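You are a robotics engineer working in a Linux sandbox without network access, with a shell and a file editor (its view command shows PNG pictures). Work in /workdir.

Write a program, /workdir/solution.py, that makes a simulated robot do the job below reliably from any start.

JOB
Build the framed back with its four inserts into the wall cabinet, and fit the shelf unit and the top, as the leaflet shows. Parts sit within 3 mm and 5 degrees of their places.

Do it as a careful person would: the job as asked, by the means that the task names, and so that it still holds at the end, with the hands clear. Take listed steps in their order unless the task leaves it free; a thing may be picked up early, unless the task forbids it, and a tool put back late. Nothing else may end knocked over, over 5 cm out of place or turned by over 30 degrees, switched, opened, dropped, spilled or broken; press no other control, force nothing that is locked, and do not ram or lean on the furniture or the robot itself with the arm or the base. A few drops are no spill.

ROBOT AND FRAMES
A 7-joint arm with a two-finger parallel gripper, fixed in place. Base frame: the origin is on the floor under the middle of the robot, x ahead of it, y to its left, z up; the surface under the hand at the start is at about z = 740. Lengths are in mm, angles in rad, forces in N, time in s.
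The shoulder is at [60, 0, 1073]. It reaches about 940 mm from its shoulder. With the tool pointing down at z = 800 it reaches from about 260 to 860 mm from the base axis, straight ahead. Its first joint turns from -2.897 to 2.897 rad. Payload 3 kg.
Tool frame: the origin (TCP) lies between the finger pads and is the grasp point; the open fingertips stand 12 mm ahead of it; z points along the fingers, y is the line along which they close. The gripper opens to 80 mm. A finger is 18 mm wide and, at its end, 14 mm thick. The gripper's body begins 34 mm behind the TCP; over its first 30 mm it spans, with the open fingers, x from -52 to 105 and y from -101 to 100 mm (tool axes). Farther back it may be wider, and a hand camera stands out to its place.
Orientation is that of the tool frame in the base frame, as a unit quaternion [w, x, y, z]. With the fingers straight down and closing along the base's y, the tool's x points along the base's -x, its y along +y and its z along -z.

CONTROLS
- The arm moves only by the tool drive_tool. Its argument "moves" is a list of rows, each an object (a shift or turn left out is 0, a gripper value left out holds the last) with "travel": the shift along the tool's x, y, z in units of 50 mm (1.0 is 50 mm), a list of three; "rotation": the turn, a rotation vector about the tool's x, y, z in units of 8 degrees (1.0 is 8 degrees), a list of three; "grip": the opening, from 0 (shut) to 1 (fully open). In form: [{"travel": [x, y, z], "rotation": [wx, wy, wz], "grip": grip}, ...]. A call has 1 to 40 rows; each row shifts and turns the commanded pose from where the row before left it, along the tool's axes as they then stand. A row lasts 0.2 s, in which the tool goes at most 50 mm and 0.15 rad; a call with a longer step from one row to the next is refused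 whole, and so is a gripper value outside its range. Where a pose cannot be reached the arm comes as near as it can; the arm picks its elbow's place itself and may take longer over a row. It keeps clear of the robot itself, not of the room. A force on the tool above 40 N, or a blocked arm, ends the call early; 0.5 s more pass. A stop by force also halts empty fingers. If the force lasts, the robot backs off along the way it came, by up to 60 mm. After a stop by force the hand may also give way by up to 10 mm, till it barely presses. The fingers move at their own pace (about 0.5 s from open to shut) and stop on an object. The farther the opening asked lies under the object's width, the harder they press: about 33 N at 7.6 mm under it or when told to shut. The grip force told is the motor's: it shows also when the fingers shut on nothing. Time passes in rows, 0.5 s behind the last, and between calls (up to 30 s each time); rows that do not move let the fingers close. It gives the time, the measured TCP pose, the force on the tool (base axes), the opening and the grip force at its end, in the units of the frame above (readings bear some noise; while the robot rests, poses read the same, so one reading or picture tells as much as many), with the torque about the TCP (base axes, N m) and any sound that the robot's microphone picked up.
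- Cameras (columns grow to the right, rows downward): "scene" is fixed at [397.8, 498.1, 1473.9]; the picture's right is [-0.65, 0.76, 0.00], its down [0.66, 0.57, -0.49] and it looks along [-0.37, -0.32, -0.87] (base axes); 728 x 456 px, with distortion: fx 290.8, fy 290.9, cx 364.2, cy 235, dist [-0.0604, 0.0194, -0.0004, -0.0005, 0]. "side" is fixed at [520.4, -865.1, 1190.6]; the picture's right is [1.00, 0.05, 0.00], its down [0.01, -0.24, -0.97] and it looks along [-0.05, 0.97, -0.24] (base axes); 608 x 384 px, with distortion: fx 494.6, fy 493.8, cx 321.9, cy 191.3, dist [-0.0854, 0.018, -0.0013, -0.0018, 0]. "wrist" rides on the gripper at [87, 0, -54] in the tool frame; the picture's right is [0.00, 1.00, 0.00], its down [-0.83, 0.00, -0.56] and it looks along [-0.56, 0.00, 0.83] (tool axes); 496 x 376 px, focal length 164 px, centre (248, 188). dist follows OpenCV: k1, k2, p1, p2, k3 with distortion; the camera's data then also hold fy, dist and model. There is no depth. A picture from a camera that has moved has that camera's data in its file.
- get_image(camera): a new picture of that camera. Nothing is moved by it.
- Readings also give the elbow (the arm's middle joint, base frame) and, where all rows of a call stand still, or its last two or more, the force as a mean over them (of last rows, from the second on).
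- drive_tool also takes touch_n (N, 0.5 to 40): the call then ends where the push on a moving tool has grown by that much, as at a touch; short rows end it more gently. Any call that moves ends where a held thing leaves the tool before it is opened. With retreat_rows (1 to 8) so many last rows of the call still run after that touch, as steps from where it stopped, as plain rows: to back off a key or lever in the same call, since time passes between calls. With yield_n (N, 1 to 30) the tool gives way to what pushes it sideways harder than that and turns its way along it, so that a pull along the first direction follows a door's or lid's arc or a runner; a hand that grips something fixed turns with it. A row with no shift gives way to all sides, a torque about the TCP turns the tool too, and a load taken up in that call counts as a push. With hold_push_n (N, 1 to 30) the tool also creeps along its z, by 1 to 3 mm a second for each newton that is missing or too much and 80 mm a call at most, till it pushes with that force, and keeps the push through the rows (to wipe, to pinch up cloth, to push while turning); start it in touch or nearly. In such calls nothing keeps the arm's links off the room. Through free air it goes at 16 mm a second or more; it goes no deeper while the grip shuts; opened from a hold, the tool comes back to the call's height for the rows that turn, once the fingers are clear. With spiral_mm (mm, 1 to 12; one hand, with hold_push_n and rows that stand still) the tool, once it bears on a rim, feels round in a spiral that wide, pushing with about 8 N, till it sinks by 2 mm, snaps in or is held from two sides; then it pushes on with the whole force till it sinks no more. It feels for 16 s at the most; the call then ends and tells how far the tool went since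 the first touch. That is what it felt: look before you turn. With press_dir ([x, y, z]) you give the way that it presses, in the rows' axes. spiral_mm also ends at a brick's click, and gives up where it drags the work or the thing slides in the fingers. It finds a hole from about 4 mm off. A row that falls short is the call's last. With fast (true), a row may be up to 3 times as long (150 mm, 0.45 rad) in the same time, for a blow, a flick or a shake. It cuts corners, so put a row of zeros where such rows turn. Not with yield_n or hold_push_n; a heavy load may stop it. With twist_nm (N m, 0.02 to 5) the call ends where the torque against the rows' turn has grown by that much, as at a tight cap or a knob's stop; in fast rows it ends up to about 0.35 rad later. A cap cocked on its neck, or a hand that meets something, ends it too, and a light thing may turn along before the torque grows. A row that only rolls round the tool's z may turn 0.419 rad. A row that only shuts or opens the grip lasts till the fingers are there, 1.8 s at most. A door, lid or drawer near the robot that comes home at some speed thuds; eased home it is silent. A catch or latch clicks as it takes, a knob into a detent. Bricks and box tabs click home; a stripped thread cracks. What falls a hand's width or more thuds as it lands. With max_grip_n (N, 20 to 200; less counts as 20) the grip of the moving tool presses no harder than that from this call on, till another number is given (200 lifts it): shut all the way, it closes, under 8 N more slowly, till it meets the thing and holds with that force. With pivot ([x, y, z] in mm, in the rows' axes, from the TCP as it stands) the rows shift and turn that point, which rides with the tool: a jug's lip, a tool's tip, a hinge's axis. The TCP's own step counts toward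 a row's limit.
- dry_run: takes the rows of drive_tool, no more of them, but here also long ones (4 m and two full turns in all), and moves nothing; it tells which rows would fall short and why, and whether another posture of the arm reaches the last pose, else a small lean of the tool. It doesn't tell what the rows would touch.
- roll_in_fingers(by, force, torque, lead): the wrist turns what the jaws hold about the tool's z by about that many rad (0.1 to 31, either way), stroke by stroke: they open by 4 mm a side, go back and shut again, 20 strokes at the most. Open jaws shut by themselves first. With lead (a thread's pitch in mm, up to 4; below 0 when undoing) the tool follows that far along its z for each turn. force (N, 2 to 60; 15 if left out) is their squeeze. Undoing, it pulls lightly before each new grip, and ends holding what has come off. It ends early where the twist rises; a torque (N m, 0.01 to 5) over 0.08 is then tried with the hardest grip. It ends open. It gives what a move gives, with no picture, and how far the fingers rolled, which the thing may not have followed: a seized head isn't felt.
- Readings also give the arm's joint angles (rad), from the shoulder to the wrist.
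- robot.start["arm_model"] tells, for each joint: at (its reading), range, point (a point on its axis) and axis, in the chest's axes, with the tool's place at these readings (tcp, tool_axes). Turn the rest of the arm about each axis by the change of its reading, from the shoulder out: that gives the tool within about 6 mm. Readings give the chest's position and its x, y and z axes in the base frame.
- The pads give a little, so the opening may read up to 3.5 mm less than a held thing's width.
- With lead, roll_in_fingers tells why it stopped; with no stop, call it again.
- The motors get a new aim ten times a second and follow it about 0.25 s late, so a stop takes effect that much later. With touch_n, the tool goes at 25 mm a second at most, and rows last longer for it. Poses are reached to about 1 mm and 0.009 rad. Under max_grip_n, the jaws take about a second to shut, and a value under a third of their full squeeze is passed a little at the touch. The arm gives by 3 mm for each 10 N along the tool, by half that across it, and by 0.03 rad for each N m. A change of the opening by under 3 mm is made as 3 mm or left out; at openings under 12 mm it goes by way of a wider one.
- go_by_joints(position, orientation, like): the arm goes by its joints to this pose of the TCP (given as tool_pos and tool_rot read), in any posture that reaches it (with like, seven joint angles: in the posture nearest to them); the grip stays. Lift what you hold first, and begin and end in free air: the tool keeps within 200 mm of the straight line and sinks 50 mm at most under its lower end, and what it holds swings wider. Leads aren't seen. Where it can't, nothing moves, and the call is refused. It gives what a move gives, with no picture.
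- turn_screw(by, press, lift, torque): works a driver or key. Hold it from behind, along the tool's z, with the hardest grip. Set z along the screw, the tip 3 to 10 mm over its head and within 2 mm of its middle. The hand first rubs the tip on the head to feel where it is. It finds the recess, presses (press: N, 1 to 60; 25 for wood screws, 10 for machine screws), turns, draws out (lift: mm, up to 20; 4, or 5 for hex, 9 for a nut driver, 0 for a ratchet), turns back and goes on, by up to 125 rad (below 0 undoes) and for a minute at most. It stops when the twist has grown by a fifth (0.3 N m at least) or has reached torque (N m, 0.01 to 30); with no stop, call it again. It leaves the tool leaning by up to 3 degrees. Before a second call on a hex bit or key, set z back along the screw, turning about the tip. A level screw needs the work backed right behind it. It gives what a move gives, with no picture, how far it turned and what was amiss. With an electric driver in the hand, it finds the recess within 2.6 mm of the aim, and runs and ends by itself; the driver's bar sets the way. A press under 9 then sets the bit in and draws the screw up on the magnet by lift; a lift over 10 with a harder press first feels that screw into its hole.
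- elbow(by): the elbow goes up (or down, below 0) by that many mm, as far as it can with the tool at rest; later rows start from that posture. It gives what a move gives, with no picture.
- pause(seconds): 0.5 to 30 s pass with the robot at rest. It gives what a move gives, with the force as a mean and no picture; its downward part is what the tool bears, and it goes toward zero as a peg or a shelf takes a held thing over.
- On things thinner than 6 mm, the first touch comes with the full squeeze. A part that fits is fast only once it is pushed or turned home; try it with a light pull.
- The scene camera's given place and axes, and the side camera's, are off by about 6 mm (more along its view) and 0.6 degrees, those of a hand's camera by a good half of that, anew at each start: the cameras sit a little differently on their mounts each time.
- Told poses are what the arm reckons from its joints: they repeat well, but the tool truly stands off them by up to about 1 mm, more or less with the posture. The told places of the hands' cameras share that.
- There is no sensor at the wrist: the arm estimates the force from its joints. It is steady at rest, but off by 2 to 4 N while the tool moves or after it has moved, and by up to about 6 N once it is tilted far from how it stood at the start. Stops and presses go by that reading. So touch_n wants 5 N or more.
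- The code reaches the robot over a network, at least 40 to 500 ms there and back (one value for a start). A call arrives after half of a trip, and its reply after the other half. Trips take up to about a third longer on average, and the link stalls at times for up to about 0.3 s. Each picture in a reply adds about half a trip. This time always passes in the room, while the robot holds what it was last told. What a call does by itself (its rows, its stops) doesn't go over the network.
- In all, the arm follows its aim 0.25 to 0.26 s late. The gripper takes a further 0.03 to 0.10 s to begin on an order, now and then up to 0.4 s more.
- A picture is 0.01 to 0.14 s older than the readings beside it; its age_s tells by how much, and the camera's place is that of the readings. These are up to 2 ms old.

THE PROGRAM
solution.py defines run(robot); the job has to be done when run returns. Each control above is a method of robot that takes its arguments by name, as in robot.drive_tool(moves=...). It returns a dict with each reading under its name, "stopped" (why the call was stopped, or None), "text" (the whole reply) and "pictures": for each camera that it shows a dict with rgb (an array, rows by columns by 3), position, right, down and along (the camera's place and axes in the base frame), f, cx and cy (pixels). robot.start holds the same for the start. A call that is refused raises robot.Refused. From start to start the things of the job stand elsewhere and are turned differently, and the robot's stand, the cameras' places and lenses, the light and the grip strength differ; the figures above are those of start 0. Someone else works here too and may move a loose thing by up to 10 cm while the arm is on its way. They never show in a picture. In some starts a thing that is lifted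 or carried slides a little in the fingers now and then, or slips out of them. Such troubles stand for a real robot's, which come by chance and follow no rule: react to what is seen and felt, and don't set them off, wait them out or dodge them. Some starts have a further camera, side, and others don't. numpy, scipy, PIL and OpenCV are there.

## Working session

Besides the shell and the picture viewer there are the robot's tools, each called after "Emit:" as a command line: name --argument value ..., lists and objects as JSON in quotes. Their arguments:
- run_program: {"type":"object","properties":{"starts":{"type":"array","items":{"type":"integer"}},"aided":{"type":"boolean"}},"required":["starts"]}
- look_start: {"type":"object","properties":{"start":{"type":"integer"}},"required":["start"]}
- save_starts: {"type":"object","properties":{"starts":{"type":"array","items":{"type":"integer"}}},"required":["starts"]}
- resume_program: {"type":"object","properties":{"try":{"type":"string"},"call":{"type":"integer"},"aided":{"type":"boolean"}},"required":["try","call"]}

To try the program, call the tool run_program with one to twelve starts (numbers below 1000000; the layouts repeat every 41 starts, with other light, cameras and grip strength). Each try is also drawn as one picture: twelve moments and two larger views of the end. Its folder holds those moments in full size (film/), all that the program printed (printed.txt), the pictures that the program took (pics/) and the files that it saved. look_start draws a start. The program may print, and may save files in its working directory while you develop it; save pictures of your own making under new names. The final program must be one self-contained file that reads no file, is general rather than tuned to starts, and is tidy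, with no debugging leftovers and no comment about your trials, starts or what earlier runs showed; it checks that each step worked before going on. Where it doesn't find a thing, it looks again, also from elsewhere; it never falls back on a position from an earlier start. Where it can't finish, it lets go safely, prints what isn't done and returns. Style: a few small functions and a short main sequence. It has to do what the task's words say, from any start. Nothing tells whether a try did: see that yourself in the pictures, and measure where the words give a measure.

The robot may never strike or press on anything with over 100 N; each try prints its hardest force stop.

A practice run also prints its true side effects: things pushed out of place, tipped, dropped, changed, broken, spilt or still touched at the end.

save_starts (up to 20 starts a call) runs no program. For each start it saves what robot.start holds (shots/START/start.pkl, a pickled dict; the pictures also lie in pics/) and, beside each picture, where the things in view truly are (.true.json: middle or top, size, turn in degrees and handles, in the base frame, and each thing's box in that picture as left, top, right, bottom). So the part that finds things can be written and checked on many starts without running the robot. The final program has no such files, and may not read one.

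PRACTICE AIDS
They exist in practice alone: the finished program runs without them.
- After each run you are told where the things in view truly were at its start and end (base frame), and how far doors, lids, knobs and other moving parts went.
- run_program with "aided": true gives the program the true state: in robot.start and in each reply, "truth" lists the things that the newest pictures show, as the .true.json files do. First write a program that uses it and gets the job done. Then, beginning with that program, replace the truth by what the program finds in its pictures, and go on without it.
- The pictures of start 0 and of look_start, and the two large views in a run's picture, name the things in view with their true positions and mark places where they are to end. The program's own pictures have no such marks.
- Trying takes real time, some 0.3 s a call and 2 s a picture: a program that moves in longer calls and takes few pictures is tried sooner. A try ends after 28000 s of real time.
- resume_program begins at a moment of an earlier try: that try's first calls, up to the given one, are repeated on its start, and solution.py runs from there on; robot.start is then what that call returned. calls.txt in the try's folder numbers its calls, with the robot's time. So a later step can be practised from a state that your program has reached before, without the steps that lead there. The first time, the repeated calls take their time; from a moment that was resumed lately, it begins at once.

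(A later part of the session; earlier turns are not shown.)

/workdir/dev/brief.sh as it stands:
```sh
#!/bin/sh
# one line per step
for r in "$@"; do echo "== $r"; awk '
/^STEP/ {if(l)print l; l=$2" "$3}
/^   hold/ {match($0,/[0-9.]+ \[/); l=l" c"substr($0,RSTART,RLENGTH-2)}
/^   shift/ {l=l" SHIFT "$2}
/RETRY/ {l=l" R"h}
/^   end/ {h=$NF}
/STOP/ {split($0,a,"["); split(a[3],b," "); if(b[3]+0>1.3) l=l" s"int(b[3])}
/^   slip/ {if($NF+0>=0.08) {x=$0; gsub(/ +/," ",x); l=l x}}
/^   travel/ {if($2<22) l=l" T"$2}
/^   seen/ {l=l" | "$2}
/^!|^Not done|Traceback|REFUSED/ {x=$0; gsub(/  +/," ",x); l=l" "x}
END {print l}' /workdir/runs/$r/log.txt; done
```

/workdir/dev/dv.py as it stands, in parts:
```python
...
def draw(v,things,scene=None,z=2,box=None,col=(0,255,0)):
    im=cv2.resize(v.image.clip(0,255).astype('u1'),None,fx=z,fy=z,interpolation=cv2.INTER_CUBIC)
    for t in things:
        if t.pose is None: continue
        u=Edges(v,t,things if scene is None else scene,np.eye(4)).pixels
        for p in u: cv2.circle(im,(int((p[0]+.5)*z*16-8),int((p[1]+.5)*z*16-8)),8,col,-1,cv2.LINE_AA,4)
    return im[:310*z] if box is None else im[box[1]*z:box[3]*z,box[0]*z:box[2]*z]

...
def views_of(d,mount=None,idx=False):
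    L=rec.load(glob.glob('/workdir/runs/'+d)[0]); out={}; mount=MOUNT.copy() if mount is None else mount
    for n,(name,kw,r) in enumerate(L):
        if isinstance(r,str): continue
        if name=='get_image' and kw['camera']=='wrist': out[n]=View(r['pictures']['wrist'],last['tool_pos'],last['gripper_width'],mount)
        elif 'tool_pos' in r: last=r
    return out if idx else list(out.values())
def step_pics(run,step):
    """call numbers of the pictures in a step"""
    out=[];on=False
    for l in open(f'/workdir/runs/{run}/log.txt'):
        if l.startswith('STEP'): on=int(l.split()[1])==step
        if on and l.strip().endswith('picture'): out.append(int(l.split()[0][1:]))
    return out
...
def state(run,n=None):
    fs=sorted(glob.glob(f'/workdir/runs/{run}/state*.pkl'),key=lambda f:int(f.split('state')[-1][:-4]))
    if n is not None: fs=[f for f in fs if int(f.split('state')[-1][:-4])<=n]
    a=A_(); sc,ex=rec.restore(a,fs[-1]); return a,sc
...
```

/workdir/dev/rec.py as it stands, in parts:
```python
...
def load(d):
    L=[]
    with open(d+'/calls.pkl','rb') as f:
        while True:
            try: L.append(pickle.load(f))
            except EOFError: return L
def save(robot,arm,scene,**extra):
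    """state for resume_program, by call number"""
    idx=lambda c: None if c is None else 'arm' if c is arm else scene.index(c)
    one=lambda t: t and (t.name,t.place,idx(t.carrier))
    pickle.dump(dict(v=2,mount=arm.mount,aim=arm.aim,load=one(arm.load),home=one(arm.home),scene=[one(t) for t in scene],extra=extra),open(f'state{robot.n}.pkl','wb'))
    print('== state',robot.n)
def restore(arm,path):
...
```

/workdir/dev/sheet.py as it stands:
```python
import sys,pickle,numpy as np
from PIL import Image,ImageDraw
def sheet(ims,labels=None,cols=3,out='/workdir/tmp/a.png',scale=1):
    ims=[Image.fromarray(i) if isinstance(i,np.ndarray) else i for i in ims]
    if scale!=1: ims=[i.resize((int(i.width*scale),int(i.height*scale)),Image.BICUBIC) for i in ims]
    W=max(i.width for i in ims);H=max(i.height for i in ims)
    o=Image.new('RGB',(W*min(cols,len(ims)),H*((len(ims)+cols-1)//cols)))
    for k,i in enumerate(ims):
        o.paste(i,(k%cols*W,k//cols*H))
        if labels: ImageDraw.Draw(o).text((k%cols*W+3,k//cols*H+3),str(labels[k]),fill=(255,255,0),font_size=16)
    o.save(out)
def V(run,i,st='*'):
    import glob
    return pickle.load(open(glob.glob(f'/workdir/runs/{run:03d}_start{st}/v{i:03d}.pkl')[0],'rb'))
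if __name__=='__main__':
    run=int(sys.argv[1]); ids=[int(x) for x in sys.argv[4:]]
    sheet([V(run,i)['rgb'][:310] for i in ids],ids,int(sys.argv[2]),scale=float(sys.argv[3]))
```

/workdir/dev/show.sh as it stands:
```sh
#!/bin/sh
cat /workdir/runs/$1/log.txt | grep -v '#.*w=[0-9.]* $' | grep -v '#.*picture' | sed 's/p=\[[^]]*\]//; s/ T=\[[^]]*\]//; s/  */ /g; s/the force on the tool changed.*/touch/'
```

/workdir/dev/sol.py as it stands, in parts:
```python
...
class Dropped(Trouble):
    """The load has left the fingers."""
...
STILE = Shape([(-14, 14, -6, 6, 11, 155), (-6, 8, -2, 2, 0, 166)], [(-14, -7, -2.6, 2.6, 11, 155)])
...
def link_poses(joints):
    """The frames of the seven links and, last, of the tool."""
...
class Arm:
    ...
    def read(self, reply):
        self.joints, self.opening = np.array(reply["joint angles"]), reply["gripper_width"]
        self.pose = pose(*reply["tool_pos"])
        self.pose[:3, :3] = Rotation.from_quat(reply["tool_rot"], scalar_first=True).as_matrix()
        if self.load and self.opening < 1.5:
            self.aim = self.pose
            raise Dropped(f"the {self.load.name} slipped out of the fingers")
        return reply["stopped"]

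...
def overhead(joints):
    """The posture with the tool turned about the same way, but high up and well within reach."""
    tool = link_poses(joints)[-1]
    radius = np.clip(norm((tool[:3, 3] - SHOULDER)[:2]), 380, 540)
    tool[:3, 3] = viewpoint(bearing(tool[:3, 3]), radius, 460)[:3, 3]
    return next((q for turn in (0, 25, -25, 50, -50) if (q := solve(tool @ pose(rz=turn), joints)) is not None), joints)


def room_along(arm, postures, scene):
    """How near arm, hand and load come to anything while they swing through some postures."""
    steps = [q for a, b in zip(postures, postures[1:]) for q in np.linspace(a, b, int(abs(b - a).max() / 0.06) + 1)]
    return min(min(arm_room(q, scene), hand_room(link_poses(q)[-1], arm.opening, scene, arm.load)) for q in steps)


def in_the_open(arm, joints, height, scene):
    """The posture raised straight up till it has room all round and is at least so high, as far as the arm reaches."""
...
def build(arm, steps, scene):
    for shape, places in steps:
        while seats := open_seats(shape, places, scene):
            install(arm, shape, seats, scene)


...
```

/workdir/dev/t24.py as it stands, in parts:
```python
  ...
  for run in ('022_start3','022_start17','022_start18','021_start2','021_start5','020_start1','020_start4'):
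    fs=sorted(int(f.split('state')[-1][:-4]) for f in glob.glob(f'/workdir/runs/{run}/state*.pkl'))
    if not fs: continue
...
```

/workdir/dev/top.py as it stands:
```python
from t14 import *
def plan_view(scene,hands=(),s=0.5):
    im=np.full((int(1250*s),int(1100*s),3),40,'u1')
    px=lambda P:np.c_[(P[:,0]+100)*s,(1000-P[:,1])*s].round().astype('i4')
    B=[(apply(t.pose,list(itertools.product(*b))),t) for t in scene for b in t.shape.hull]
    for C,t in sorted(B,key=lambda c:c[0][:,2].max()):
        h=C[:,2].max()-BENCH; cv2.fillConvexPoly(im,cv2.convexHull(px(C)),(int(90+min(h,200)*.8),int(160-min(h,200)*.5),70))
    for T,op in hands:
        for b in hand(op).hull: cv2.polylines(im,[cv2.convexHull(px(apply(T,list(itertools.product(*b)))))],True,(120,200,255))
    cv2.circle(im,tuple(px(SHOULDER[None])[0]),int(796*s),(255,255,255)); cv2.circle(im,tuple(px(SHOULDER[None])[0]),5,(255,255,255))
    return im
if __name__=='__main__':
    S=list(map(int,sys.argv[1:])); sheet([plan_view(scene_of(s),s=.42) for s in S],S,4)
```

Emit:
run_program --starts '[35,64,194,127,77,52,0,1,3,17,16]'

```text
start 35: the program ran to its end; ended at 1287 s after 654 calls; force stops 0; side effects: none; picture: runs/030_start35/film.png
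truly, at the start (base frame, mm): wall cabinet carcass middle [541.0, 327.0, 847.0], turned -39.0 degrees; long rail middle [445.0, 531.0, 755.0], turned 43.0 degrees; long rail middle [370.0, 585.0, 755.0], turned 51.0 degrees; tenoned rail middle [445.0, 597.0, 754.0], turned 45.0 degrees; long stile middle [331.0, 617.0, 828.0], turned 135.0 degrees; short muntin middle [255.0, 540.0, 785.0], turned -45.0 degrees; long stile middle [369.0, 655.0, 828.0], turned -45.0 degrees; short muntin middle [293.0, 578.0, 785.0], turned -45.0 degrees; cherry insert middle [800.0, 204.0, 777.0], turned -45.0 degrees; cherry insert middle [765.0, 168.0, 777.0], turned -45.0 degrees; cherry insert middle [730.0, 133.0, 777.0], turned -45.0 degrees; cherry insert middle [694.0, 98.0, 777.0], turned -45.0 degrees; shelf unit middle [913.0, 233.0, 788.0], turned -80.0 degrees; cabinet top board middle [779.0, 529.0, 759.0], turned 174.0 degrees
truly, at the end (base frame, mm): wall cabinet carcass middle [542.0, 327.0, 847.0], turned -39.0 degrees; long rail middle [513.0, 291.0, 762.0], turned 141.0 degrees; long rail middle [513.0, 291.0, 936.0], turned 141.0 degrees; tenoned rail middle [513.0, 291.0, 849.0], turned 141.0 degrees; long stile middle [410.0, 374.0, 849.0], turned 143.0 degrees; short muntin middle [513.0, 291.0, 892.0], turned -39.0 degrees; long stile middle [616.0, 208.0, 849.0], turned -41.0 degrees; short muntin middle [513.0, 291.0, 806.0], turned -40.0 degrees; cherry insert middle [463.0, 332.0, 805.0], turned -39.0 degrees; cherry insert middle [564.0, 250.0, 805.0], turned 141.0 degrees; cherry insert middle [463.0, 332.0, 891.0], turned -39.0 degrees; cherry insert middle [563.0, 251.0, 891.0], turned 141.0 degrees; shelf unit middle [598.0, 290.0, 798.0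], turned -39.0 degrees; cabinet top board middle [795.0, 498.0, 759.0], turned -146.0 degrees; split insert middle [955.0, 358.0, 742.0], turned -45.0 degrees; cabinet leaflet middle [542.0, 855.0, 873.0], turned -48.0 degrees
! found again top [ 2.98  9.32  7.76 14.05 -2.18 -2.5 ] [-0. -0.  1.]
Not done, as the carcass is not found. Still to fit: top.
! end
real 1918 s, waiting 1651 s, 654 calls

start 64: the program ran to its end; ended at 1076 s after 695 calls; force stops 0; side effects: none; picture: runs/030_start64/film.png
truly, at the start (base frame, mm): 
truly, at the end (base frame, mm): 
! dropped bottom rail at [ 509.14  408.54 1001.  ] home [629.34 529.06 754.49]
! found again bottom rail [ 52.27 -56.35  35.36  88.26  11.01  11.99] [0.   1.   0.02]
! measured bottom rail [ 52.33 -56.38  35.12  89.02  11.13  11.95] [0.   1.   0.01]
! stood up bottom rail 3
! stood up bottom rail 0
! put back
! stopped
real 1644 s, waiting 1430 s, 695 calls

start 194: the program ran to its end; ended at 760 s after 395 calls; force stops 0; side effects: none; picture: runs/030_start194/film.png
truly, at the start (base frame, mm): wall cabinet carcass middle [517.0, 371.0, 847.0], turned 138.0 degrees; long rail middle [401.0, 522.0, 755.0], turned 44.0 degrees; long rail middle [321.0, 576.0, 755.0], turned 48.0 degrees; tenoned rail middle [374.0, 565.0, 754.0], turned 43.0 degrees; long stile middle [260.0, 617.0, 828.0], turned 135.0 degrees; short muntin middle [184.0, 540.0, 785.0], turned -45.0 degrees; long stile middle [298.0, 655.0, 828.0], turned -45.0 degrees; short muntin middle [222.0, 578.0, 785.0], turned -45.0 degrees; cherry insert middle [730.0, 204.0, 777.0], turned -45.0 degrees; cherry insert middle [694.0, 168.0, 777.0], turned -45.0 degrees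; cherry insert middle [659.0, 133.0, 777.0], turned -45.0 degrees; cherry insert middle [624.0, 98.0, 777.0], turned -45.0 degrees; shelf unit middle [816.0, 250.0, 788.0], turned -139.0 degrees; cabinet top board middle [653.0, 471.0, 759.0], turned -41.0 degrees
truly, at the end (base frame, mm): wall cabinet carcass middle [516.0, 372.0, 847.0], turned 138.0 degrees; long rail middle [547.0, 406.0, 762.0], turned 138.0 degrees; long rail middle [321.0, 576.0, 755.0], turned 48.0 degrees; tenoned rail middle [547.0, 406.0, 849.0], turned -42.0 degrees; long stile middle [449.0, 494.0, 849.0], turned 136.0 degrees; short muntin middle [184.0, 540.0, 785.0], turned -45.0 degrees; long stile middle [646.0, 318.0, 849.0], turned -39.0 degrees; short muntin middle [547.0, 406.0, 806.0], turned 138.0 degrees; cherry insert middle [596.0, 362.0, 805.0], turned 138.0 degrees; cherry insert middle [499.0, 449.0, 805.0], turned -42.0 degrees; cherry insert middle [659.0, 133.0, 777.0], turned -45.0 degrees; cherry insert middle [624.0, 98.0, 777.0], turned -45.0 degrees; shelf unit middle [810.0, 251.0, 788.0], turned -51.0 degrees; cabinet top board middle [677.0, 498.0, 759.0], turned -16.0 degrees
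! dropped shelf unit at [817.21 250.32 803.66] home [815.89 250.29 787.65]
! found again shelf unit [ 3.96 -4.22  0.72  0.08  0.15 88.03] [-0.  0.  1.]
! stopped
real 1093 s, waiting 850 s, 395 calls

start 127: the program ran to its end; ended at 646 s after 386 calls; force stops 0; side effects: none; picture: runs/030_start127/film.png
truly, at the start (base frame, mm): 
truly, at the end (base frame, mm): 
! stopped
real 1038 s, waiting 807 s, 386 calls

start 77: the program ran to its end; ended at 720 s after 392 calls; force stops 0; side effects: none; picture: runs/030_start77/film.png
truly, at the start (base frame, mm): 
truly, at the end (base frame, mm): 
! stopped
real 1164 s, waiting 934 s, 392 calls

start 52: the program ran to its end; ended at 681 s after 352 calls; force stops 0; side effects: none; picture: runs/030_start52/film.png
truly, at the start (base frame, mm): wall cabinet carcass middle [354.0, 329.0, 847.0], turned 128.0 degrees; long rail middle [286.0, 578.0, 755.0], turned 42.0 degrees; long rail middle [220.0, 609.0, 755.0], turned 46.0 degrees; tenoned rail middle [253.0, 600.0, 754.0], turned 45.0 degrees; long stile middle [154.0, 652.0, 828.0], turned 135.0 degrees; short muntin middle [78.0, 576.0, 785.0], turned -45.0 degrees; long stile middle [192.0, 690.0, 828.0], turned -45.0 degrees; short muntin middle [116.0, 614.0, 785.0], turned -45.0 degrees; cherry insert middle [624.0, 239.0, 777.0], turned -45.0 degrees; cherry insert middle [588.0, 204.0, 777.0], turned -45.0 degrees; cherry insert middle [553.0, 168.0, 777.0], turned -45.0 degrees; cherry insert middle [518.0, 133.0, 777.0], turned -45.0 degrees; shelf unit middle [796.0, 311.0, 788.0], turned -26.0 degrees; cabinet top board middle [594.0, 480.0, 759.0], turned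 -116.0 degrees
truly, at the end (base frame, mm): wall cabinet carcass middle [353.0, 331.0, 847.0], turned 129.0 degrees; long rail middle [389.0, 361.0, 762.0], turned -51.0 degrees; long rail middle [196.0, 632.0, 755.0], turned 46.0 degrees; tenoned rail middle [389.0, 360.0, 849.0], turned 129.0 degrees; long stile middle [473.0, 258.0, 849.0], turned -50.0 degrees; short muntin middle [78.0, 576.0, 785.0], turned -45.0 degrees; long stile middle [305.0, 463.0, 849.0], turned 127.0 degrees; short muntin middle [389.0, 361.0, 806.0], turned 129.0 degrees; cherry insert middle [430.0, 310.0, 805.0], turned 129.0 degrees; cherry insert middle [347.0, 411.0, 805.0], turned 130.0 degrees; cherry insert middle [553.0, 168.0, 777.0], turned -45.0 degrees; cherry insert middle [518.0, 133.0, 777.0], turned -45.0 degrees; shelf unit middle [796.0, 311.0, 788.0], turned -26.0 degrees; cabinet top board middle [594.0, 480.0, 759.0], turned -116.0 degrees; split insert middle [801.0, 381.0, 742.0], turned -43.0 degrees
! stopped
real 1054 s, waiting 845 s, 352 calls

start 0: the program ran to its end; ended at 256 s after 155 calls; force stops 0; side effects: none; picture: runs/030_start0/film.png
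truly, at the start (base frame, mm): 
truly, at the end (base frame, mm): 
! practice drop low
! dropped bottom rail at [325.96 427.   822.98] home [329.32 429.73 754.06]
! found again bottom rail [ 3.46 33.46  8.52 93.6   0.99  0.8 ] [-0.    1.   -0.06]
! measured bottom rail [ 3.5  33.24  6.18 90.59  1.05  0.76] [-0.    1.   -0.01]
! stood up bottom rail 2
Not done, as the arm finds no free way. Still to fit: bottom rail, stile, stile, muntin, insert, insert, middle rail, shelf unit, muntin, insert, insert, top rail, top.
! end
real 329 s, waiting 240 s, 155 calls

start 1: the program ran to its end; ended at 813 s after 496 calls; force stops 0; side effects: none; picture: runs/030_start1/film.png
truly, at the start (base frame, mm): wall cabinet carcass middle [329.0, 315.0, 847.0], turned -38.0 degrees; long rail middle [286.0, 548.0, 755.0], turned 48.0 degrees; long rail middle [172.0, 603.0, 755.0], turned 48.0 degrees; tenoned rail middle [219.0, 574.0, 754.0], turned 45.0 degrees; long stile middle [119.0, 617.0, 828.0], turned 135.0 degrees; short muntin middle [42.0, 540.0, 785.0], turned -45.0 degrees; long stile middle [157.0, 655.0, 828.0], turned -45.0 degrees; short muntin middle [81.0, 578.0, 785.0], turned -45.0 degrees; cherry insert middle [588.0, 204.0, 777.0], turned -45.0 degrees; cherry insert middle [553.0, 168.0, 777.0], turned -45.0 degrees; cherry insert middle [518.0, 133.0, 777.0], turned -45.0 degrees; cherry insert middle [482.0, 98.0, 777.0], turned -45.0 degrees; shelf unit middle [733.0, 236.0, 788.0], turned 13.0 degrees; cabinet top board middle [554.0, 486.0, 759.0], turned 83.0 degrees
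truly, at the end (base frame, mm): wall cabinet carcass middle [330.0, 314.0, 847.0], turned -37.0 degrees; long rail middle [302.0, 278.0, 762.0], turned -37.0 degrees; long rail middle [172.0, 603.0, 755.0], turned 48.0 degrees; tenoned rail middle [302.0, 278.0, 849.0], turned -37.0 degrees; long stile middle [197.0, 358.0, 849.0], turned 145.0 degrees; short muntin middle [42.0, 540.0, 785.0], turned -45.0 degrees; long stile middle [407.0, 198.0, 849.0], turned -40.0 degrees; short muntin middle [302.0, 278.0, 806.0], turned -37.0 degrees; cherry insert middle [602.0, 230.0, 752.0], turned -52.0 degrees; cherry insert middle [250.0, 317.0, 805.0], turned -37.0 degrees; cherry insert middle [353.0, 239.0, 805.0], turned 143.0 degrees; cherry insert middle [482.0, 98.0, 777.0], turned -45.0 degrees; shelf unit middle [733.0, 236.0, 788.0], turned 13.0 degrees; cabinet top board middle [554.0, 486.0, 759.0], turned 83.0 degrees
m rail at [288.73 472.4  974.9 ] home [285.96 547.17 754.96]
! found again bottom rail [  72.89   92.43   67.13 -171.88  -33.43   -1.53] [ 0.    0.01 -1.  ]
! measured bottom rail [  72.53   92.25   67.26 -172.04  -33.5    -1.8 ] [ 0.    0.01 -1.  ]
! stood up bottom rail 2
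! stood up bottom rail 0
! practice drop low
! dropped insert at [594.64 195.78 863.07] home [588.55 202.95 776.92]
! found again insert [  4.09 -61.54   0.37   8.94 106.89 138.78] [0.03 0.97 0.25]
! measured insert [  4.19 -61.45   0.86   8.8  106.37 139.4 ] [0.03 0.96 0.26]
! stopped
real 1172 s, waiting 979 s, 496 calls

start 3: the program ran to its end; ended at 737 s after 431 calls; force stops 0; side effects: none; picture: runs/030_start3/film.png
truly, at the start (base frame, mm): 
truly, at the end (base frame, mm): wall cabinet carcass middle [458.0, 242.0, 847.0], turned -50.0 degrees; long rail middle [422.0, 213.0, 762.0], turned -50.0 degrees; long rail middle [279.0, 469.0, 755.0], turned 41.0 degrees; tenoned rail middle [264.0, 601.0, 754.0], turned 20.0 degrees; long stile middle [337.0, 314.0, 849.0], turned 130.0 degrees; short muntin middle [148.0, 434.0, 785.0], turned -45.0 degrees; long stile middle [507.0, 112.0, 849.0], turned -50.0 degrees; short muntin middle [422.0, 213.0, 806.0], turned -50.0 degrees; cherry insert middle [380.0, 263.0, 805.0], turned 130.0 degrees; cherry insert middle [663.0, 69.0, 757.0], turned -44.0 degrees; cherry insert middle [624.0, 27.0, 777.0], turned -45.0 degrees; cherry insert middle [588.0, -8.0, 777.0], turned -45.0 degrees; shelf unit middle [815.0, 104.0, 788.0], turned -48.0 degrees; cabinet top board middle [685.0, 484.0, 759.0], turned 55.0 degrees; split insert middle [849.0, 252.0, 742.0], turned -45.0 degrees; scrap tray middle [741.0, -58.0, 751.0], turned -45.0 degrees
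ped middle rail at [351.5  461.94 882.69] home [350.57 462.38 752.79]
! stood up stile 0
! practice drop low
! dropped insert at [664.2   56.21 851.02] home [658.87  62.46 775.68]
! found again insert [ -0.56 300.99   0.89  89.05   0.27  -0.11] [-0.01  1.    0.02]
! found again insert [ -0.35 301.92  -0.19  89.21   0.05  -0.06] [-0.    1.    0.02]
! found again insert [ -0.24 302.3   -0.37  89.33  -0.14  -0.  ] [0.   1.   0.01]
Not done, as the insert is not found. Still to fit: insert, middle rail, shelf unit, muntin, insert, insert, top rail, top.
! end
real 1001 s, waiting 792 s, 431 calls

start 17: the program ran to its end; ended at 328 s after 163 calls; force stops 0; side effects: none; picture: runs/030_start17/film.png
truly, at the start (base frame, mm): 
truly, at the end (base frame, mm): wall cabinet carcass middle [456.0, 314.0, 847.0], turned -30.0 degrees; long rail middle [433.0, 274.0, 762.0], turned 150.0 degrees; long rail middle [281.0, 535.0, 755.0], turned 49.0 degrees; tenoned rail middle [296.0, 494.0, 754.0], turned 45.0 degrees; long stile middle [279.0, 662.0, 754.0], turned 25.0 degrees; short muntin middle [148.0, 505.0, 785.0], turned -45.0 degrees; long stile middle [319.0, 339.0, 849.0], turned 150.0 degrees; short muntin middle [187.0, 543.0, 785.0], turned -45.0 degrees; cherry insert middle [694.0, 168.0, 777.0], turned -45.0 degrees; cherry insert middle [659.0, 133.0, 777.0], turned -45.0 degrees; cherry insert middle [624.0, 98.0, 777.0], turned -45.0 degrees; cherry insert middle [588.0, 62.0, 777.0], turned -45.0 degrees; shelf unit middle [803.0, 211.0, 788.0], turned -44.0 degrees; cabinet top board middle [695.0, 517.0, 759.0], turned 19.0 degrees; cabinet leaflet middle [431.0, 803.0, 873.0], turned -44.0 degrees
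! practice drop low
! dropped stile at [232.28 574.53 890.83] home [225.21 581.58 828.49]
! found again stile [  98.1  -123.88    2.05   65.91  -81.84  -88.44] [-0.13  0.99 -0.02]
! measured stile [  97.76 -121.1     3.71   73.19  -77.44  -95.41] [-0.29  0.96  0.  ]
Not done, as the stile cannot be picked up. Still to fit: stile, muntin, insert, insert, middle rail, shelf unit, muntin, insert, insert, top rail, top.
! end
real 491 s, waiting 357 s, 163 calls

start 16: the program ran to its end; ended at 537 s after 264 calls; force stops 0; side effects: none; picture: runs/030_start16/film.png
truly, at the start (base frame, mm): 
truly, at the end (base frame, mm): 
! practice drop low
! dropped insert at [553.79 236.23 850.48] home [553.03 239.04 779.02]
! found again insert [  -0.27 -183.83   -0.18   91.08   -0.17    0.3 ] [ 0.01  1.   -0.02]
! found again insert [  -0.53 -251.83   -0.54   -0.08  127.23  127.05] [-0.  1. -0.]
! found again insert [  -0.44 -251.88   -0.75    0.16  127.13  127.3 ] [ 0.  1. -0.]
Not done, as the insert is not found. Still to fit: insert, insert, middle rail, shelf unit, muntin, insert, insert, top rail, top.
! end
real 714 s, waiting 542 s, 264 calls
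```

```bash
cd /workdir; dev/brief.sh 030_start35 030_start64 030_start194 030_start127 030_start77 030_start52 | cut -c1-330; dev/show.sh 030_start35 | awk '/^STEP 12/{p=1} p' | cut -c1-200 | head -70
```

```text
== 030_start35
0 bottom c6.3 | 0.85
1 stile c4.6 | 0.29 | 0.72
2 stile c3.1 | 0.33 | 0.55 SHIFT shelf SHIFT top
3 muntin c2.5 | 0.57
4 insert c4.1 ! found again top [ 2.98 9.32 7.76 14.05 -2.18 -2.5 ] [-0. -0. 1.] c4.1 | 0.33
5 insert c5.2 | 0.26
6 middle c2.8 | 0.83
7 shelf c10.2 | 0.79
8 muntin c0.0 | 0.56
9 insert c3.3 | 0.40
10 insert c1.0 | 0.38
11 top c4.5 | 0.65
12 top SHIFT top c10.2 Not done, as the carcass is not found. Still to fit: top. ! end
== 030_start64
0 bottom SHIFT bottom c5.2 ! dropped bottom rail at [ 509.14 408.54 1001. ] home [629.34 529.06 754.49] ! found again bottom rail [ 52.27 -56.35 35.36 88.26 11.01 11.99] [0. 1. 0.02] ! measured bottom rail [ 52.33 -56.38 35.12 89.02 11.13 11.95] [0. 1. 0.01] c2.4 ! stood up bottom rail 3 SHIFT bottom c0.0 ! stood up bottom rail 
1 stile c4.1 | 0.54
2 stile c3.1 | 0.51 SHIFT middle SHIFT top
3 muntin c2.5 | 0.64
4 insert c3.3 s12 s12 s12 R13.2 s13 R13.5 s13 R13.3 s13 R13.3 s12 s12 R13.1 s13 R13.5 s12 s12 R13.0 s13 R13.1 ! put back s13 R13.2 s13 s12 R13.2 s13 R13.4 s12 s12 R13.1 s13 R13.6 s14 R14.4 s12 s12 R13.3 s13 R13.8 c3.3 R148.5 | 0.60
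5 insert c1.5 | 0.46
6 middle c7.6 | 0.87 ! stopped
== 030_start194
0 bottom SHIFT bottom c7.3 R4.8 | 0.92
1 stile c4.1 | 0.65
2 stile c3.1 | 0.64 SHIFT shelf ! dropped shelf unit at [817.21 250.32 803.66] home [815.89 250.29 787.65] ! found again shelf unit [ 3.96 -4.22 0.72 0.08 0.15 88.03] [-0. 0. 1.] SHIFT top
3 muntin c2.5 | 0.76
4 insert c3.4 | 0.71
5 insert c3.7 | 0.70
6 middle c8.2 | 0.95 ! stopped
== 030_start127
0 bottom SHIFT bottom c5.5 | 0.83
1 stile c8.9 | 0.55
2 stile c3.1 | 0.39 | 0.36 | 0.73 SHIFT middle SHIFT top
3 muntin c2.5 | 0.67
4 insert c4.2 | 0.43
5 insert c0.5 | 0.27
6 middle c7.5 | 0.86 ! stopped
== 030_start77
0 bottom SHIFT bottom c9.3 | 0.78
1 stile c5.5 | 0.33 | 0.31 | 0.62
2 stile c3.1 | 0.50
3 muntin c2.5 | 0.54
4 insert c3.8 | 0.24
5 insert c2.9 | 0.30
6 middle c2.8 R68.8 R63.5 R61.9 R59.2 R62.4 R5.3 | 0.82 ! stopped
== 030_start52
0 bottom c6.8 | 0.82
1 stile c5.4 | 0.60
2 stile c3.1 | 0.49 SHIFT top
3 muntin c2.5 | 0.41
4 insert c2.9 | 0.40
5 insert c5.3 | 0.20 | 0.23
6 middle c2.8 | 0.78 ! stopped
STEP 12 top
 shift top 13.1 [-100. -46. -32. -18.82 -0. -179.01] [ 0. 0. 0. -9. 0. 0.] [ 0.01 35.04 -1.45 0.1 -0.06 25. ] 0.5
 travel 38 2 [0, 0]
 watch [('top', 0.97)]
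 far fit 0.97 [-0.38 0.17 -0.33 0.04 0.03 0.1 ]
 near fit 0.90 [-0.13 0.16 -0.32 0.07 0.02 0.04]
 gripped 14.0 [ 0.35 0.32 -1.47 0.7 0.23 0.21]
 hold top 10.2 [-50. -46. -32. 0. 24. 0.] [0. 0. 0. 0. 0. 0.]
 travel 40 2 [0, 0]
 watch [('top', 0.95)]
 far fit 0.95 [ 1.12 -0.54 0.87 0.09 0.12 -0.06]
 near fit 0.95 [ 0.16 -0.05 0.04 -0.05 0.09 0.02]
 gripped 12.0 [-0.34 -0.19 -0.12 0.03 0.04 -0.02]
 travel 40 3 [0, 0]
 fit top 0.76 [ 0.21 0.24 -0.24 -1.58 -1.42 0.12] 0.76 [ 0.16 0.2 -0.1 -1.66 -1.49 0.05]
 fit carcass 0.44 [ 0.26 -0.48 -0.9 0. -0. 0.08] 0.44 [ 0.23 -0.47 -1.01 0. -0. 0.12]
 travel 33 2 [0, 40]
 travel 29 2 [40, 20]
 travel 32 2 [20, 20]
 travel 32 2 [20, 0]
 travel 40 2 [0, 0]
 travel 40 2 [0, 0]
 travel 40 2 [0, 0]
 travel 40 2 [0, 0]
 travel 40 2 [0, 0]
 carcass 0 0 0.18 0.27
 carcass 0 180 0.18 0.26
 travel 39 3 [0, 20]
 fit top 0.98 [-0.18 0.25 -0.29 -0.8 1.14 -0.08] 0.98 [-0.18 0.27 -0.29 -0.82 1.15 -0.09]
 fit top 0.98 [-0. 0.01 -0.08 -0.07 0.04 -0.01] 0.98 [-0. 0.01 -0.1 -0.07 0.03 -0.01]
 at [ 0. 0. 18. 0. 0. 0.] [-0.47 0.45 18.11 -0.1 0.16 0.13] 
 at [ 0. 0. 15. 0. 0. 0.] [ 0.43 0.55 15.31 -0.1 0.16 0.13] 
 at [ 0. 0. -3. 0. 0. 0.] [ 0.31 -0.15 -0.32 0.1 -0.01 0.04] 
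 fit top 0.98 [ 0.01 -0.01 -0.02 -0.15 0.05 -0. ] 0.98 [ 0.01 -0.01 -0.02 -0.15 0.06 -0. ]
 end [ 0.34 -0.1 -0.3 0.07 -0.04 0.1 ] left -0.1
Not done, as the carcass is not found. Still to fit: top.
== state 654
! end
real 1918 s, waiting 1651 s, 654 calls
```

View /workdir/runs/030_start35/film.png

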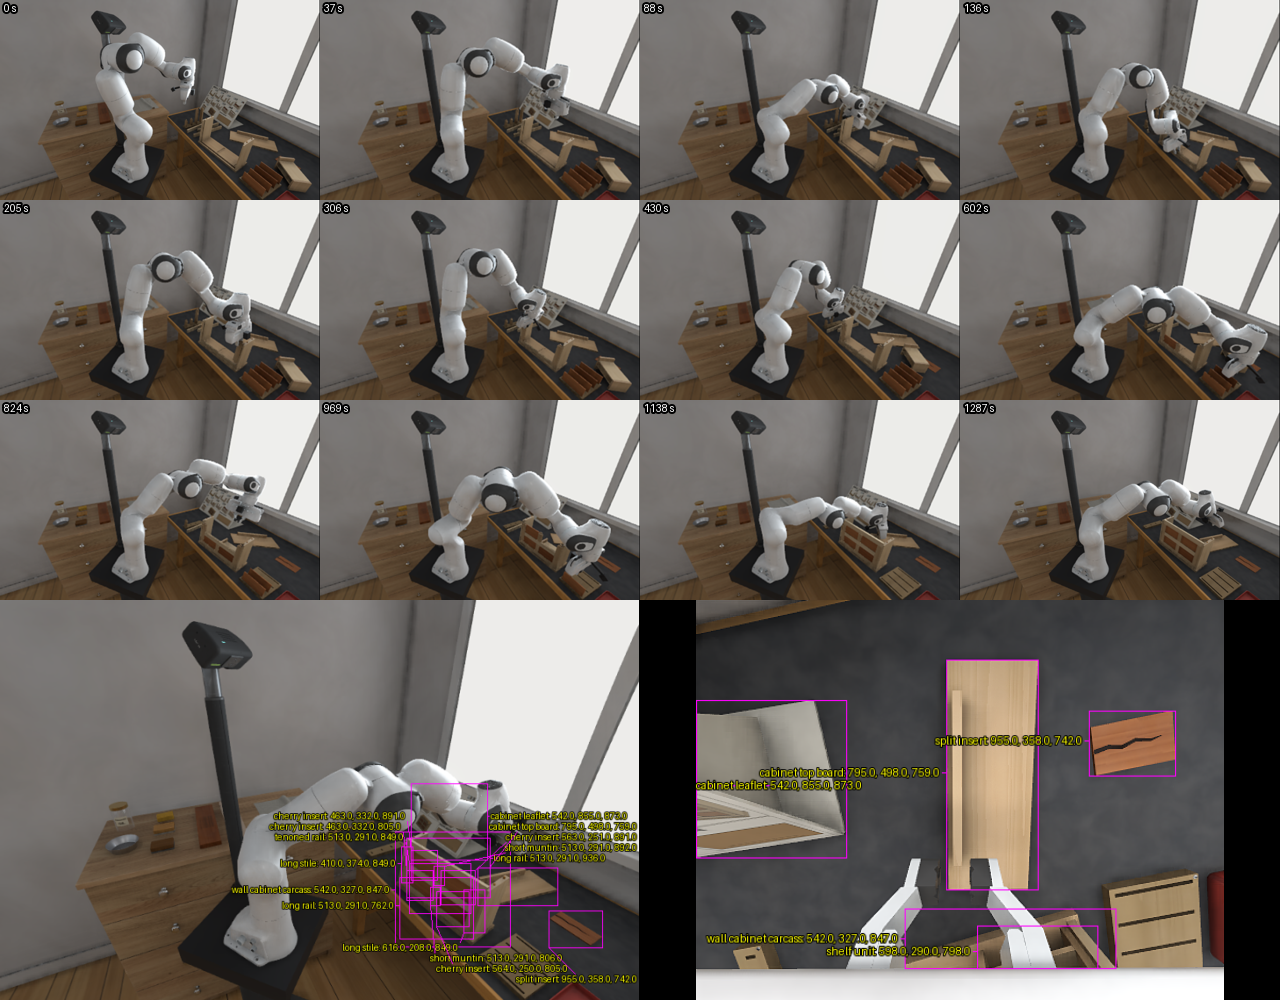

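```bash
cd /workdir/dev; cat > t57.py <<'E'
from dv import *
run='030_start35'; ids=step_pics(run,12); print(ids); a,sc=state(run); vs=views_of(run,a.mount,True)
sel=ids[6:10]
ims=[draw(vs[i],[sc[0]],sc,z=2) for i in sel[:2]]+[draw(vs[i],[sc[0]],sc,z=2) for i in sel[2:4]]
sheet(ims,sel,2)
E
python t57.py; cd ..; for r in 0 3 17 16; do echo == $r; dev/show.sh 030_start$r | awk '/practice drop low/{p=1} p' | cut -c1-170 | grep -v '^ at \|travel [34]\|^ held' | tail -n 60 | head -n 75 > tmp/l$r.txt; done; tail -32 tmp/l0.txt
```

```text
[572, 575, 586, 589, 597, 600, 604, 609, 614, 618, 621, 624, 627, 630, 633, 639, 642, 645, 650]
== 0
== 3
== 17
== 16
 bottom rail 4 180 0.63 1.55
! found again bottom rail [ 3.46 33.46 8.52 93.6 0.99 0.8 ] [-0. 1. -0.06]
 bottom rail 4 0 0.55 1.42
 bottom rail 4 180 0.55 1.38
! measured bottom rail [ 3.5 33.24 6.18 90.59 1.05 0.76] [-0. 1. -0.01]
 hold bottom rail 7.6 [ 81. 11.34 -15. -39.46 -102.8 102.8 ] [0. 0. 0. 0. 0. 0.]
 travel 28 3 [60, 60]
 watch [('carcass', 0.84), ('top', 0.76), ('middle rail', 0.92), ('top rail', 0.98), ('bottom rail', 0.93)]
 far fit 0.88 [ 0.27 0.39 0.11 -0.02 -0.14 0.08]
 near fit 0.95 [-0.11 -0.07 0.05 -0.03 0.08 0.05]
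 gripped 29.7 [ 0.27 -0.4 -0.57 0.03 0.19 0.27]
 fit bottom rail 0.76 [-0.26 0.69 0.03 1.4 1.46 -0. ] 0.80 [ 0.48 -0.05 -0.22 2.14 2.17 -0.01]
 fit bottom rail 0.74 [-0.05 -0.02 0. 0.46 0.42 0. ] 0.75 [ 0.49 -0.54 -0.15 0.79 0.74 -0. ]
 #113 drive t=202.6 F=[-1.1, -0.9, 4.3] w=29.7 stopped in row 5: touch
 fit bottom rail 0.78 [ 0. -0.08 0. 0.03 0.06 0. ] 0.78 [ 0.01 -0.13 0. 0.06 0.08 0. ]
 end [ 0.77 -0.51 -0.68 -0.01 0.12 0.05] left -0.6
! stood up bottom rail 2
 hold bottom rail 10.1 [128. 0. -22. -64.51 -0. 168.04] [0. 0. 0. 0. 0. 0.]
 watch [('top', 0.76), ('shelf unit', 0.73), ('bottom rail', 0.53)]
 far fit 0.59 [ 0.2 -0.61 0.04 -0.63 0. 0.14]
 near fit 0.43 [ 0.35 -0.08 -0.23 0.02 -0.11 -0.04]
 gripped 11.9 [-0.12 -1.02 -0.02 -0. -0.01 0.23]
 travel 12 None None
 fit bottom rail 0.38 [ 0. 0.3 0.01 -0.01 -0.01 -0.16] 0.41 [ 0. 0.26 -2.26 -0. -1.6 -0.16]
 fit bottom rail 0.39 [ 0. 0.01 0.01 0. -0.01 -0.04] 0.42 [ 0. -0.03 -2.27 0. -1.48 -0.02]
 #149 drive t=249.1 F=[-0.1, 2.0, -1.3] w=11.9 stopped in row 4: touch
 fit bottom rail 0.38 [ 0. -0.06 0.01 0. -0.01 0.04] 0.41 [ 0. -0.06 -2.18 0.01 -1.75 0.04]
 end [ 0.75 0.28 0.39 0.26 -0.06 -0.2 ] left 0.4
Not done, as the arm finds no free way. Still to fit: bottom rail, stile, stile, muntin, insert, insert, middle rail, shelf unit, muntin, insert, insert, top rail, top.
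== state 155
! end
real 329 s, waiting 240 s, 155 calls
```

View /workdir/tmp/a.png

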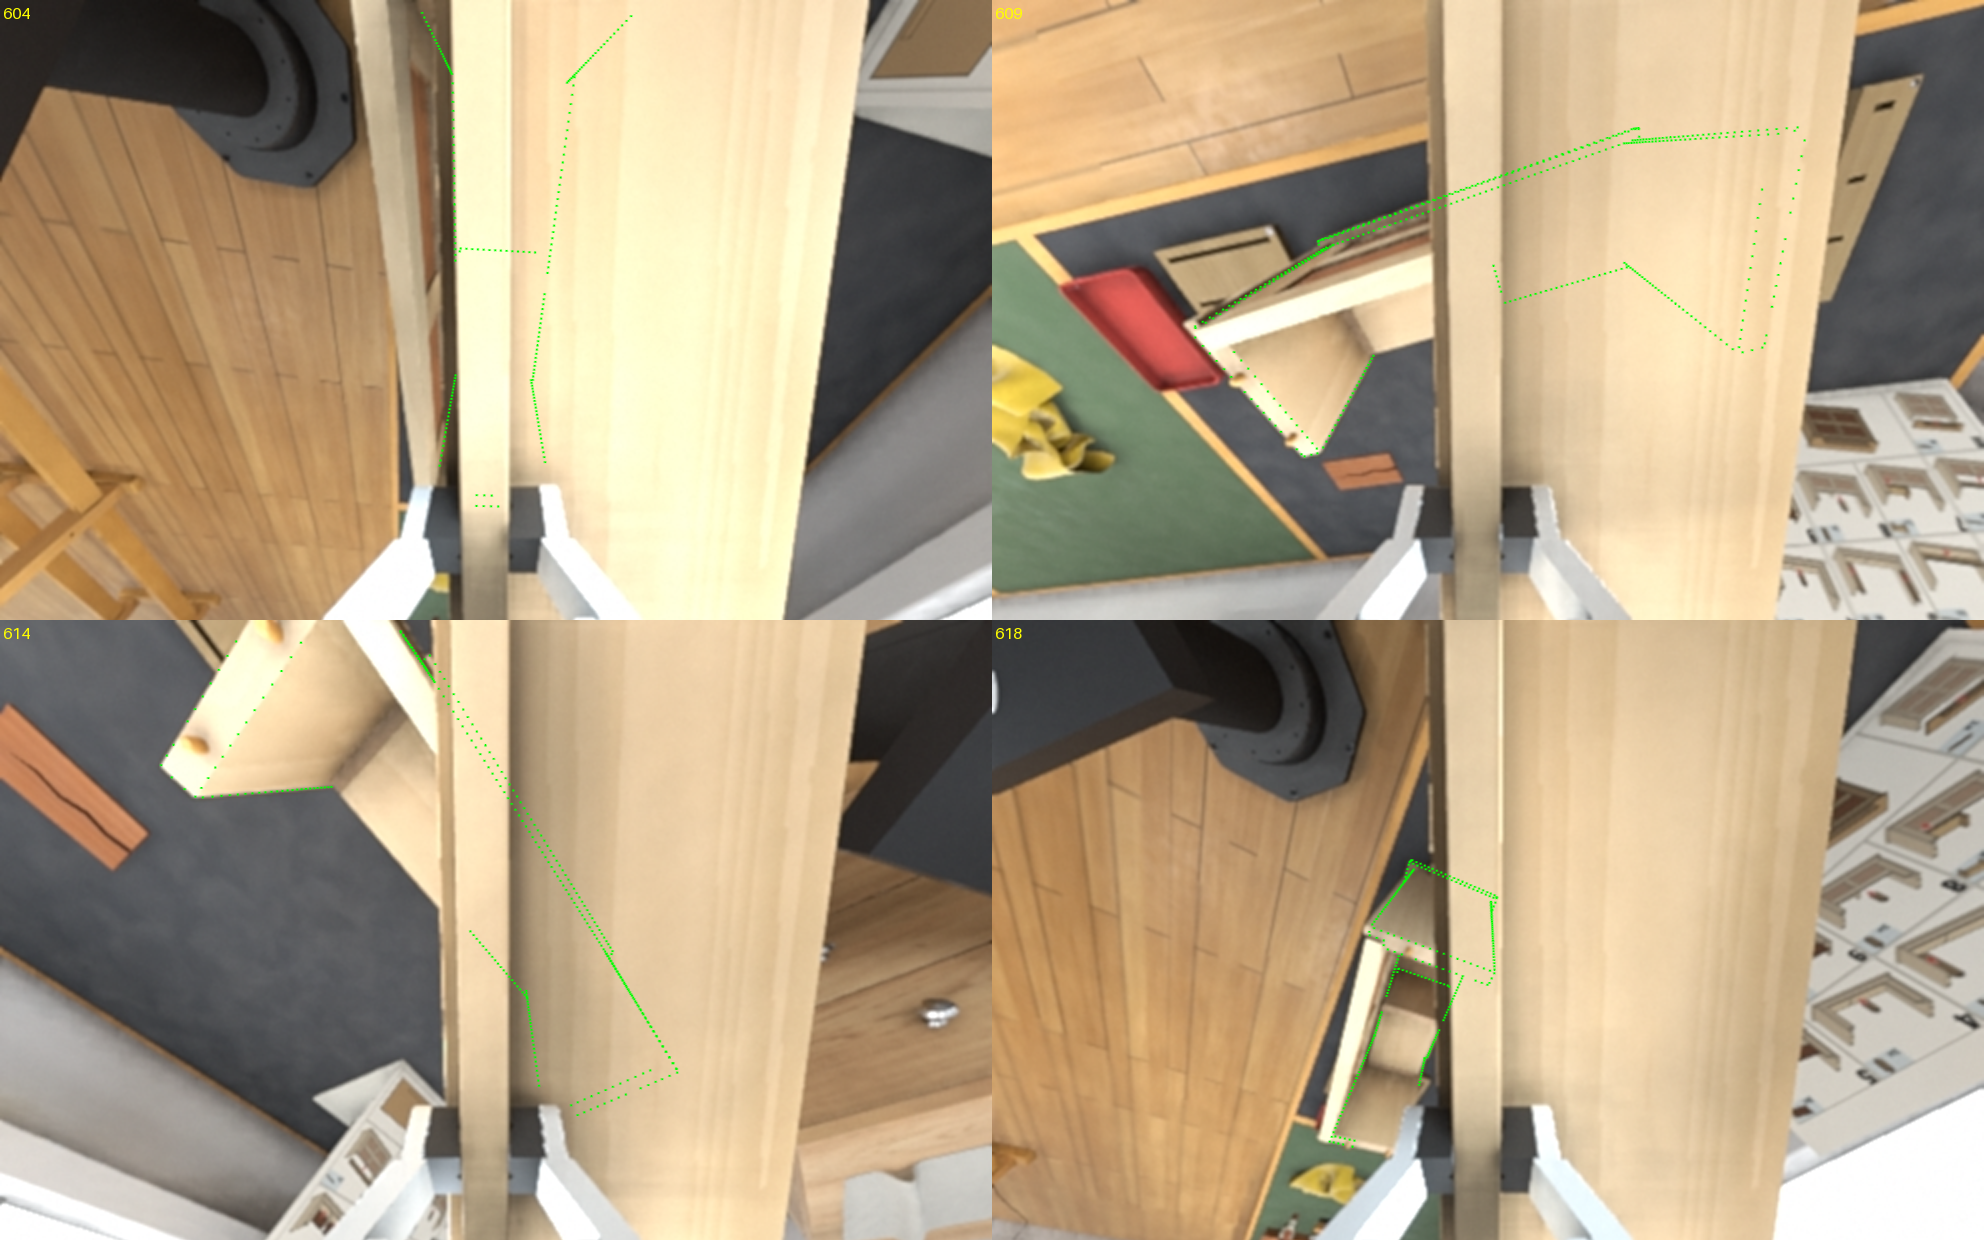

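```bash
cd /workdir/dev; cat > rp.py <<'E'
"""Replay a run's recorded replies from a saved state up to a call number; returns arm, scene."""
from top import *
import importlib.util
class End(BaseException): pass
class Fake:
    class Refused(Exception): pass
    def __init__(s,run,n0,n1):
        s.L=rec.load('/workdir/runs/'+run); s.n=n0; s.n1=n1
        s.start=next(r for _,_,r in s.L[n0::-1] if not isinstance(r,str) and 'tool_pos' in r)
    def __getattr__(s,name):
        def call(**kw):
            if s.n>=s.n1 or s.n+1>=len(s.L): raise End
            s.n+=1; nm,_,r=s.L[s.n]
            if nm!=name: print('replay diverges at',s.n,nm,name); raise End
            if isinstance(r,str): raise s.Refused(r)
            return r
        return call
def replay(run,n1,drop=None,quiet=True):
    fs=sorted(int(f.split('state')[-1][:-4]) for f in glob.glob(f'/workdir/runs/{run}/state*.pkl'))
    n0=max(n for n in fs[:-1] if n<n1); r=Fake(run,n0,n1); arm=Arm(r); scene=rec.restore(arm,f'/workdir/runs/{run}/state{n0}.pkl')[0]
    fetch0=sol.fetch; todo=[drop] if drop else []
    def clumsy(arm,shape,seats,scene):
        seat=fetch0(arm,shape,seats,scene)
        if todo:
            todo.pop(); load,arm.load=arm.load,None
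            for _ in range(3+(drop=='swing')): arm.read(r.drive_tool())
            arm.aim=arm.pose; arm.load=load; raise Dropped()
        return seat
    sol.fetch=clumsy
    with contextlib.redirect_stdout(io.StringIO() if quiet else sys.stdout):
        try: build(arm,FRAME+FILLING,scene)
        except End: pass
        except Trouble as t: print('trouble',t,file=sys.stderr); arm.tb=t.__traceback__
    sol.fetch=fetch0
    return arm,scene
def frame_of(tb,name):
    while tb:
        if tb.tb_frame.f_code.co_name==name: f=tb.tb_frame.f_locals
        tb=tb.tb_next
    return f
def keep(arm,scene,name,**extra):
    class R: n=0
    cwd=os.getcwd(); os.chdir('/workdir/tmp'); rec.save(R,arm,scene,joints=arm.joints,pose=arm.pose,opening=arm.opening,**extra); os.rename('state0.pkl',name+'.pkl'); os.chdir(cwd)
def back(name):
    a=A_(); sc,ex=rec.restore(a,f'/workdir/tmp/{name}.pkl'); a.__dict__.update(ex); return a,sc
E
cat > t58.py <<'E'
from rp import *
arm,sc=replay('030_start0',999,'low'); f=frame_of(arm.tb,'travel'); goal=f['goal']; keep(arm,sc,'s0',goal=goal)
print(pp(arm.pose),arm.joints,pp(link_poses(goal)[-1]),goal)
for q in (arm.joints,goal):
    print(room_along(arm,[q,q],sc),[pp(link_poses(in_the_open(arm,q,h,sc))[-1])[2]-740 for h in (0,300,520)],pp(link_poses(overhead(q))[-1]),room_along(arm,[overhead(q)]*2,sc))
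arm,sc=replay('030_start17',999,'low'); keep(arm,sc,'s17')
E
python t58.py; cd ..; tail -28 tmp/l17.txt
```

```text
== state 0
[ 310.3   434.7  1103.8  -179.9    47.96 -135.87] [ 0.55 -0.42  0.42  2.69 -0.62  0.02  0.85] [ 311.53  210.57  832.94 -180.    -41.99  133.66] [ 0.48  0.09 -0.04  2.73  0.97  0.88  0.39]
40.0 [np.float64(363.82738910889543), np.float64(363.82738910889543), np.float64(523.7766802248577)] [ 310.14  434.76 1199.99 -179.89   47.93 -135.86] 40.0
33.15004086291076 [np.float64(92.93947786187152), np.float64(312.9358246651434), np.float64(532.9299693180612)] [ 351.37  243.93 1200.   -180.    -41.99  133.66] 40.0
== state 0
 stile 4 180 0.31 0.33
 stile 4 0 0.31 0.92
 stile 4 180 0.31 0.32
 stile 4 0 0.31 0.17
 stile 4 180 0.31 0.39
 stile 2 0 0.3 0.93
 stile 2 180 0.3 0.92
 stile 4 0 0.29 0.08
 stile 4 180 0.29 0.54
 stile 4 0 0.28 0.62
 stile 4 180 0.28 0.46
 stile 4 0 0.47 1.23
 stile 4 180 0.47 0.75
 stile 2 0 0.45 0.44
 stile 2 180 0.45 0.46
 stile 2 0 0.35 0.87
 stile 2 180 0.35 0.85
 stile 4 0 0.34 0.66
 stile 4 180 0.34 0.33
 stile 4 0 0.33 0.57
 stile 4 180 0.33 0.88
! found again stile [ 98.1 -123.88 2.05 65.91 -81.84 -88.44] [-0.13 0.99 -0.02]
 stile 4 0 0.55 1.13
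! measured stile [ 97.76 -121.1 3.71 73.19 -77.44 -95.41] [-0.29 0.96 0. ]
Not done, as the stile cannot be picked up. Still to fit: stile, muntin, insert, insert, middle rail, shelf unit, muntin, insert, insert, top rail, top.
== state 163
! end
real 491 s, waiting 357 s, 163 callstrouble the arm finds no free way
trouble the stile cannot be picked up
```

```bash
cd /workdir/dev; cat > t59.py <<'E'
from dv import *
ims=[];lab=[]
for run,step,k in (('030_start17',2,(-3,-1)),('030_start3',5,(3,4)),('030_start16',4,(3,4))):
    ids=step_pics(run,step); print(run,ids); a,sc=state(run); vs=views_of(run,a.mount,True); print([t.name for t in sc])
    for i in k: ims.append(draw(vs[ids[i]],[t for t in sc if t.shape is STILE and not t.carrier],sc,z=2)); lab.append(f'{run} {ids[i]}')
sheet(ims,lab,2)
E
python t59.py
```

```text
030_start17 [118, 121, 132, 135, 138, 141, 144, 147, 150, 153, 158, 162]
['carcass', 'leaflet', 'top', 'shelf unit', 'insert rack', 'insert', 'insert', 'insert', 'insert', 'post rack', 'muntin', 'muntin', 'middle rail', 'top rail', 'split insert', 'furniture', 'bottom rail', 'stile', 'stile']
030_start3 [382, 385, 396, 399, 402, 405, 408, 411, 414, 417, 420, 423, 426, 430]
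['carcass', 'leaflet', 'top', 'shelf unit', 'insert rack', 'insert', 'insert', 'post rack', 'muntin', 'top rail', 'split insert', 'furniture', 'bottom rail', 'stile', 'middle rail', 'stile', 'muntin', 'insert', 'insert']
030_start16 [192, 195, 206, 209, 212, 216, 220, 223, 226, 229, 232, 236, 240, 243, 246, 249, 252, 256, 260, 263]
['carcass', 'leaflet', 'top', 'shelf unit', 'insert rack', 'insert', 'insert', 'insert', 'post rack', 'muntin', 'middle rail', 'top rail', 'split insert', 'furniture', 'bottom rail', 'stile', 'stile', 'muntin', 'insert']
```

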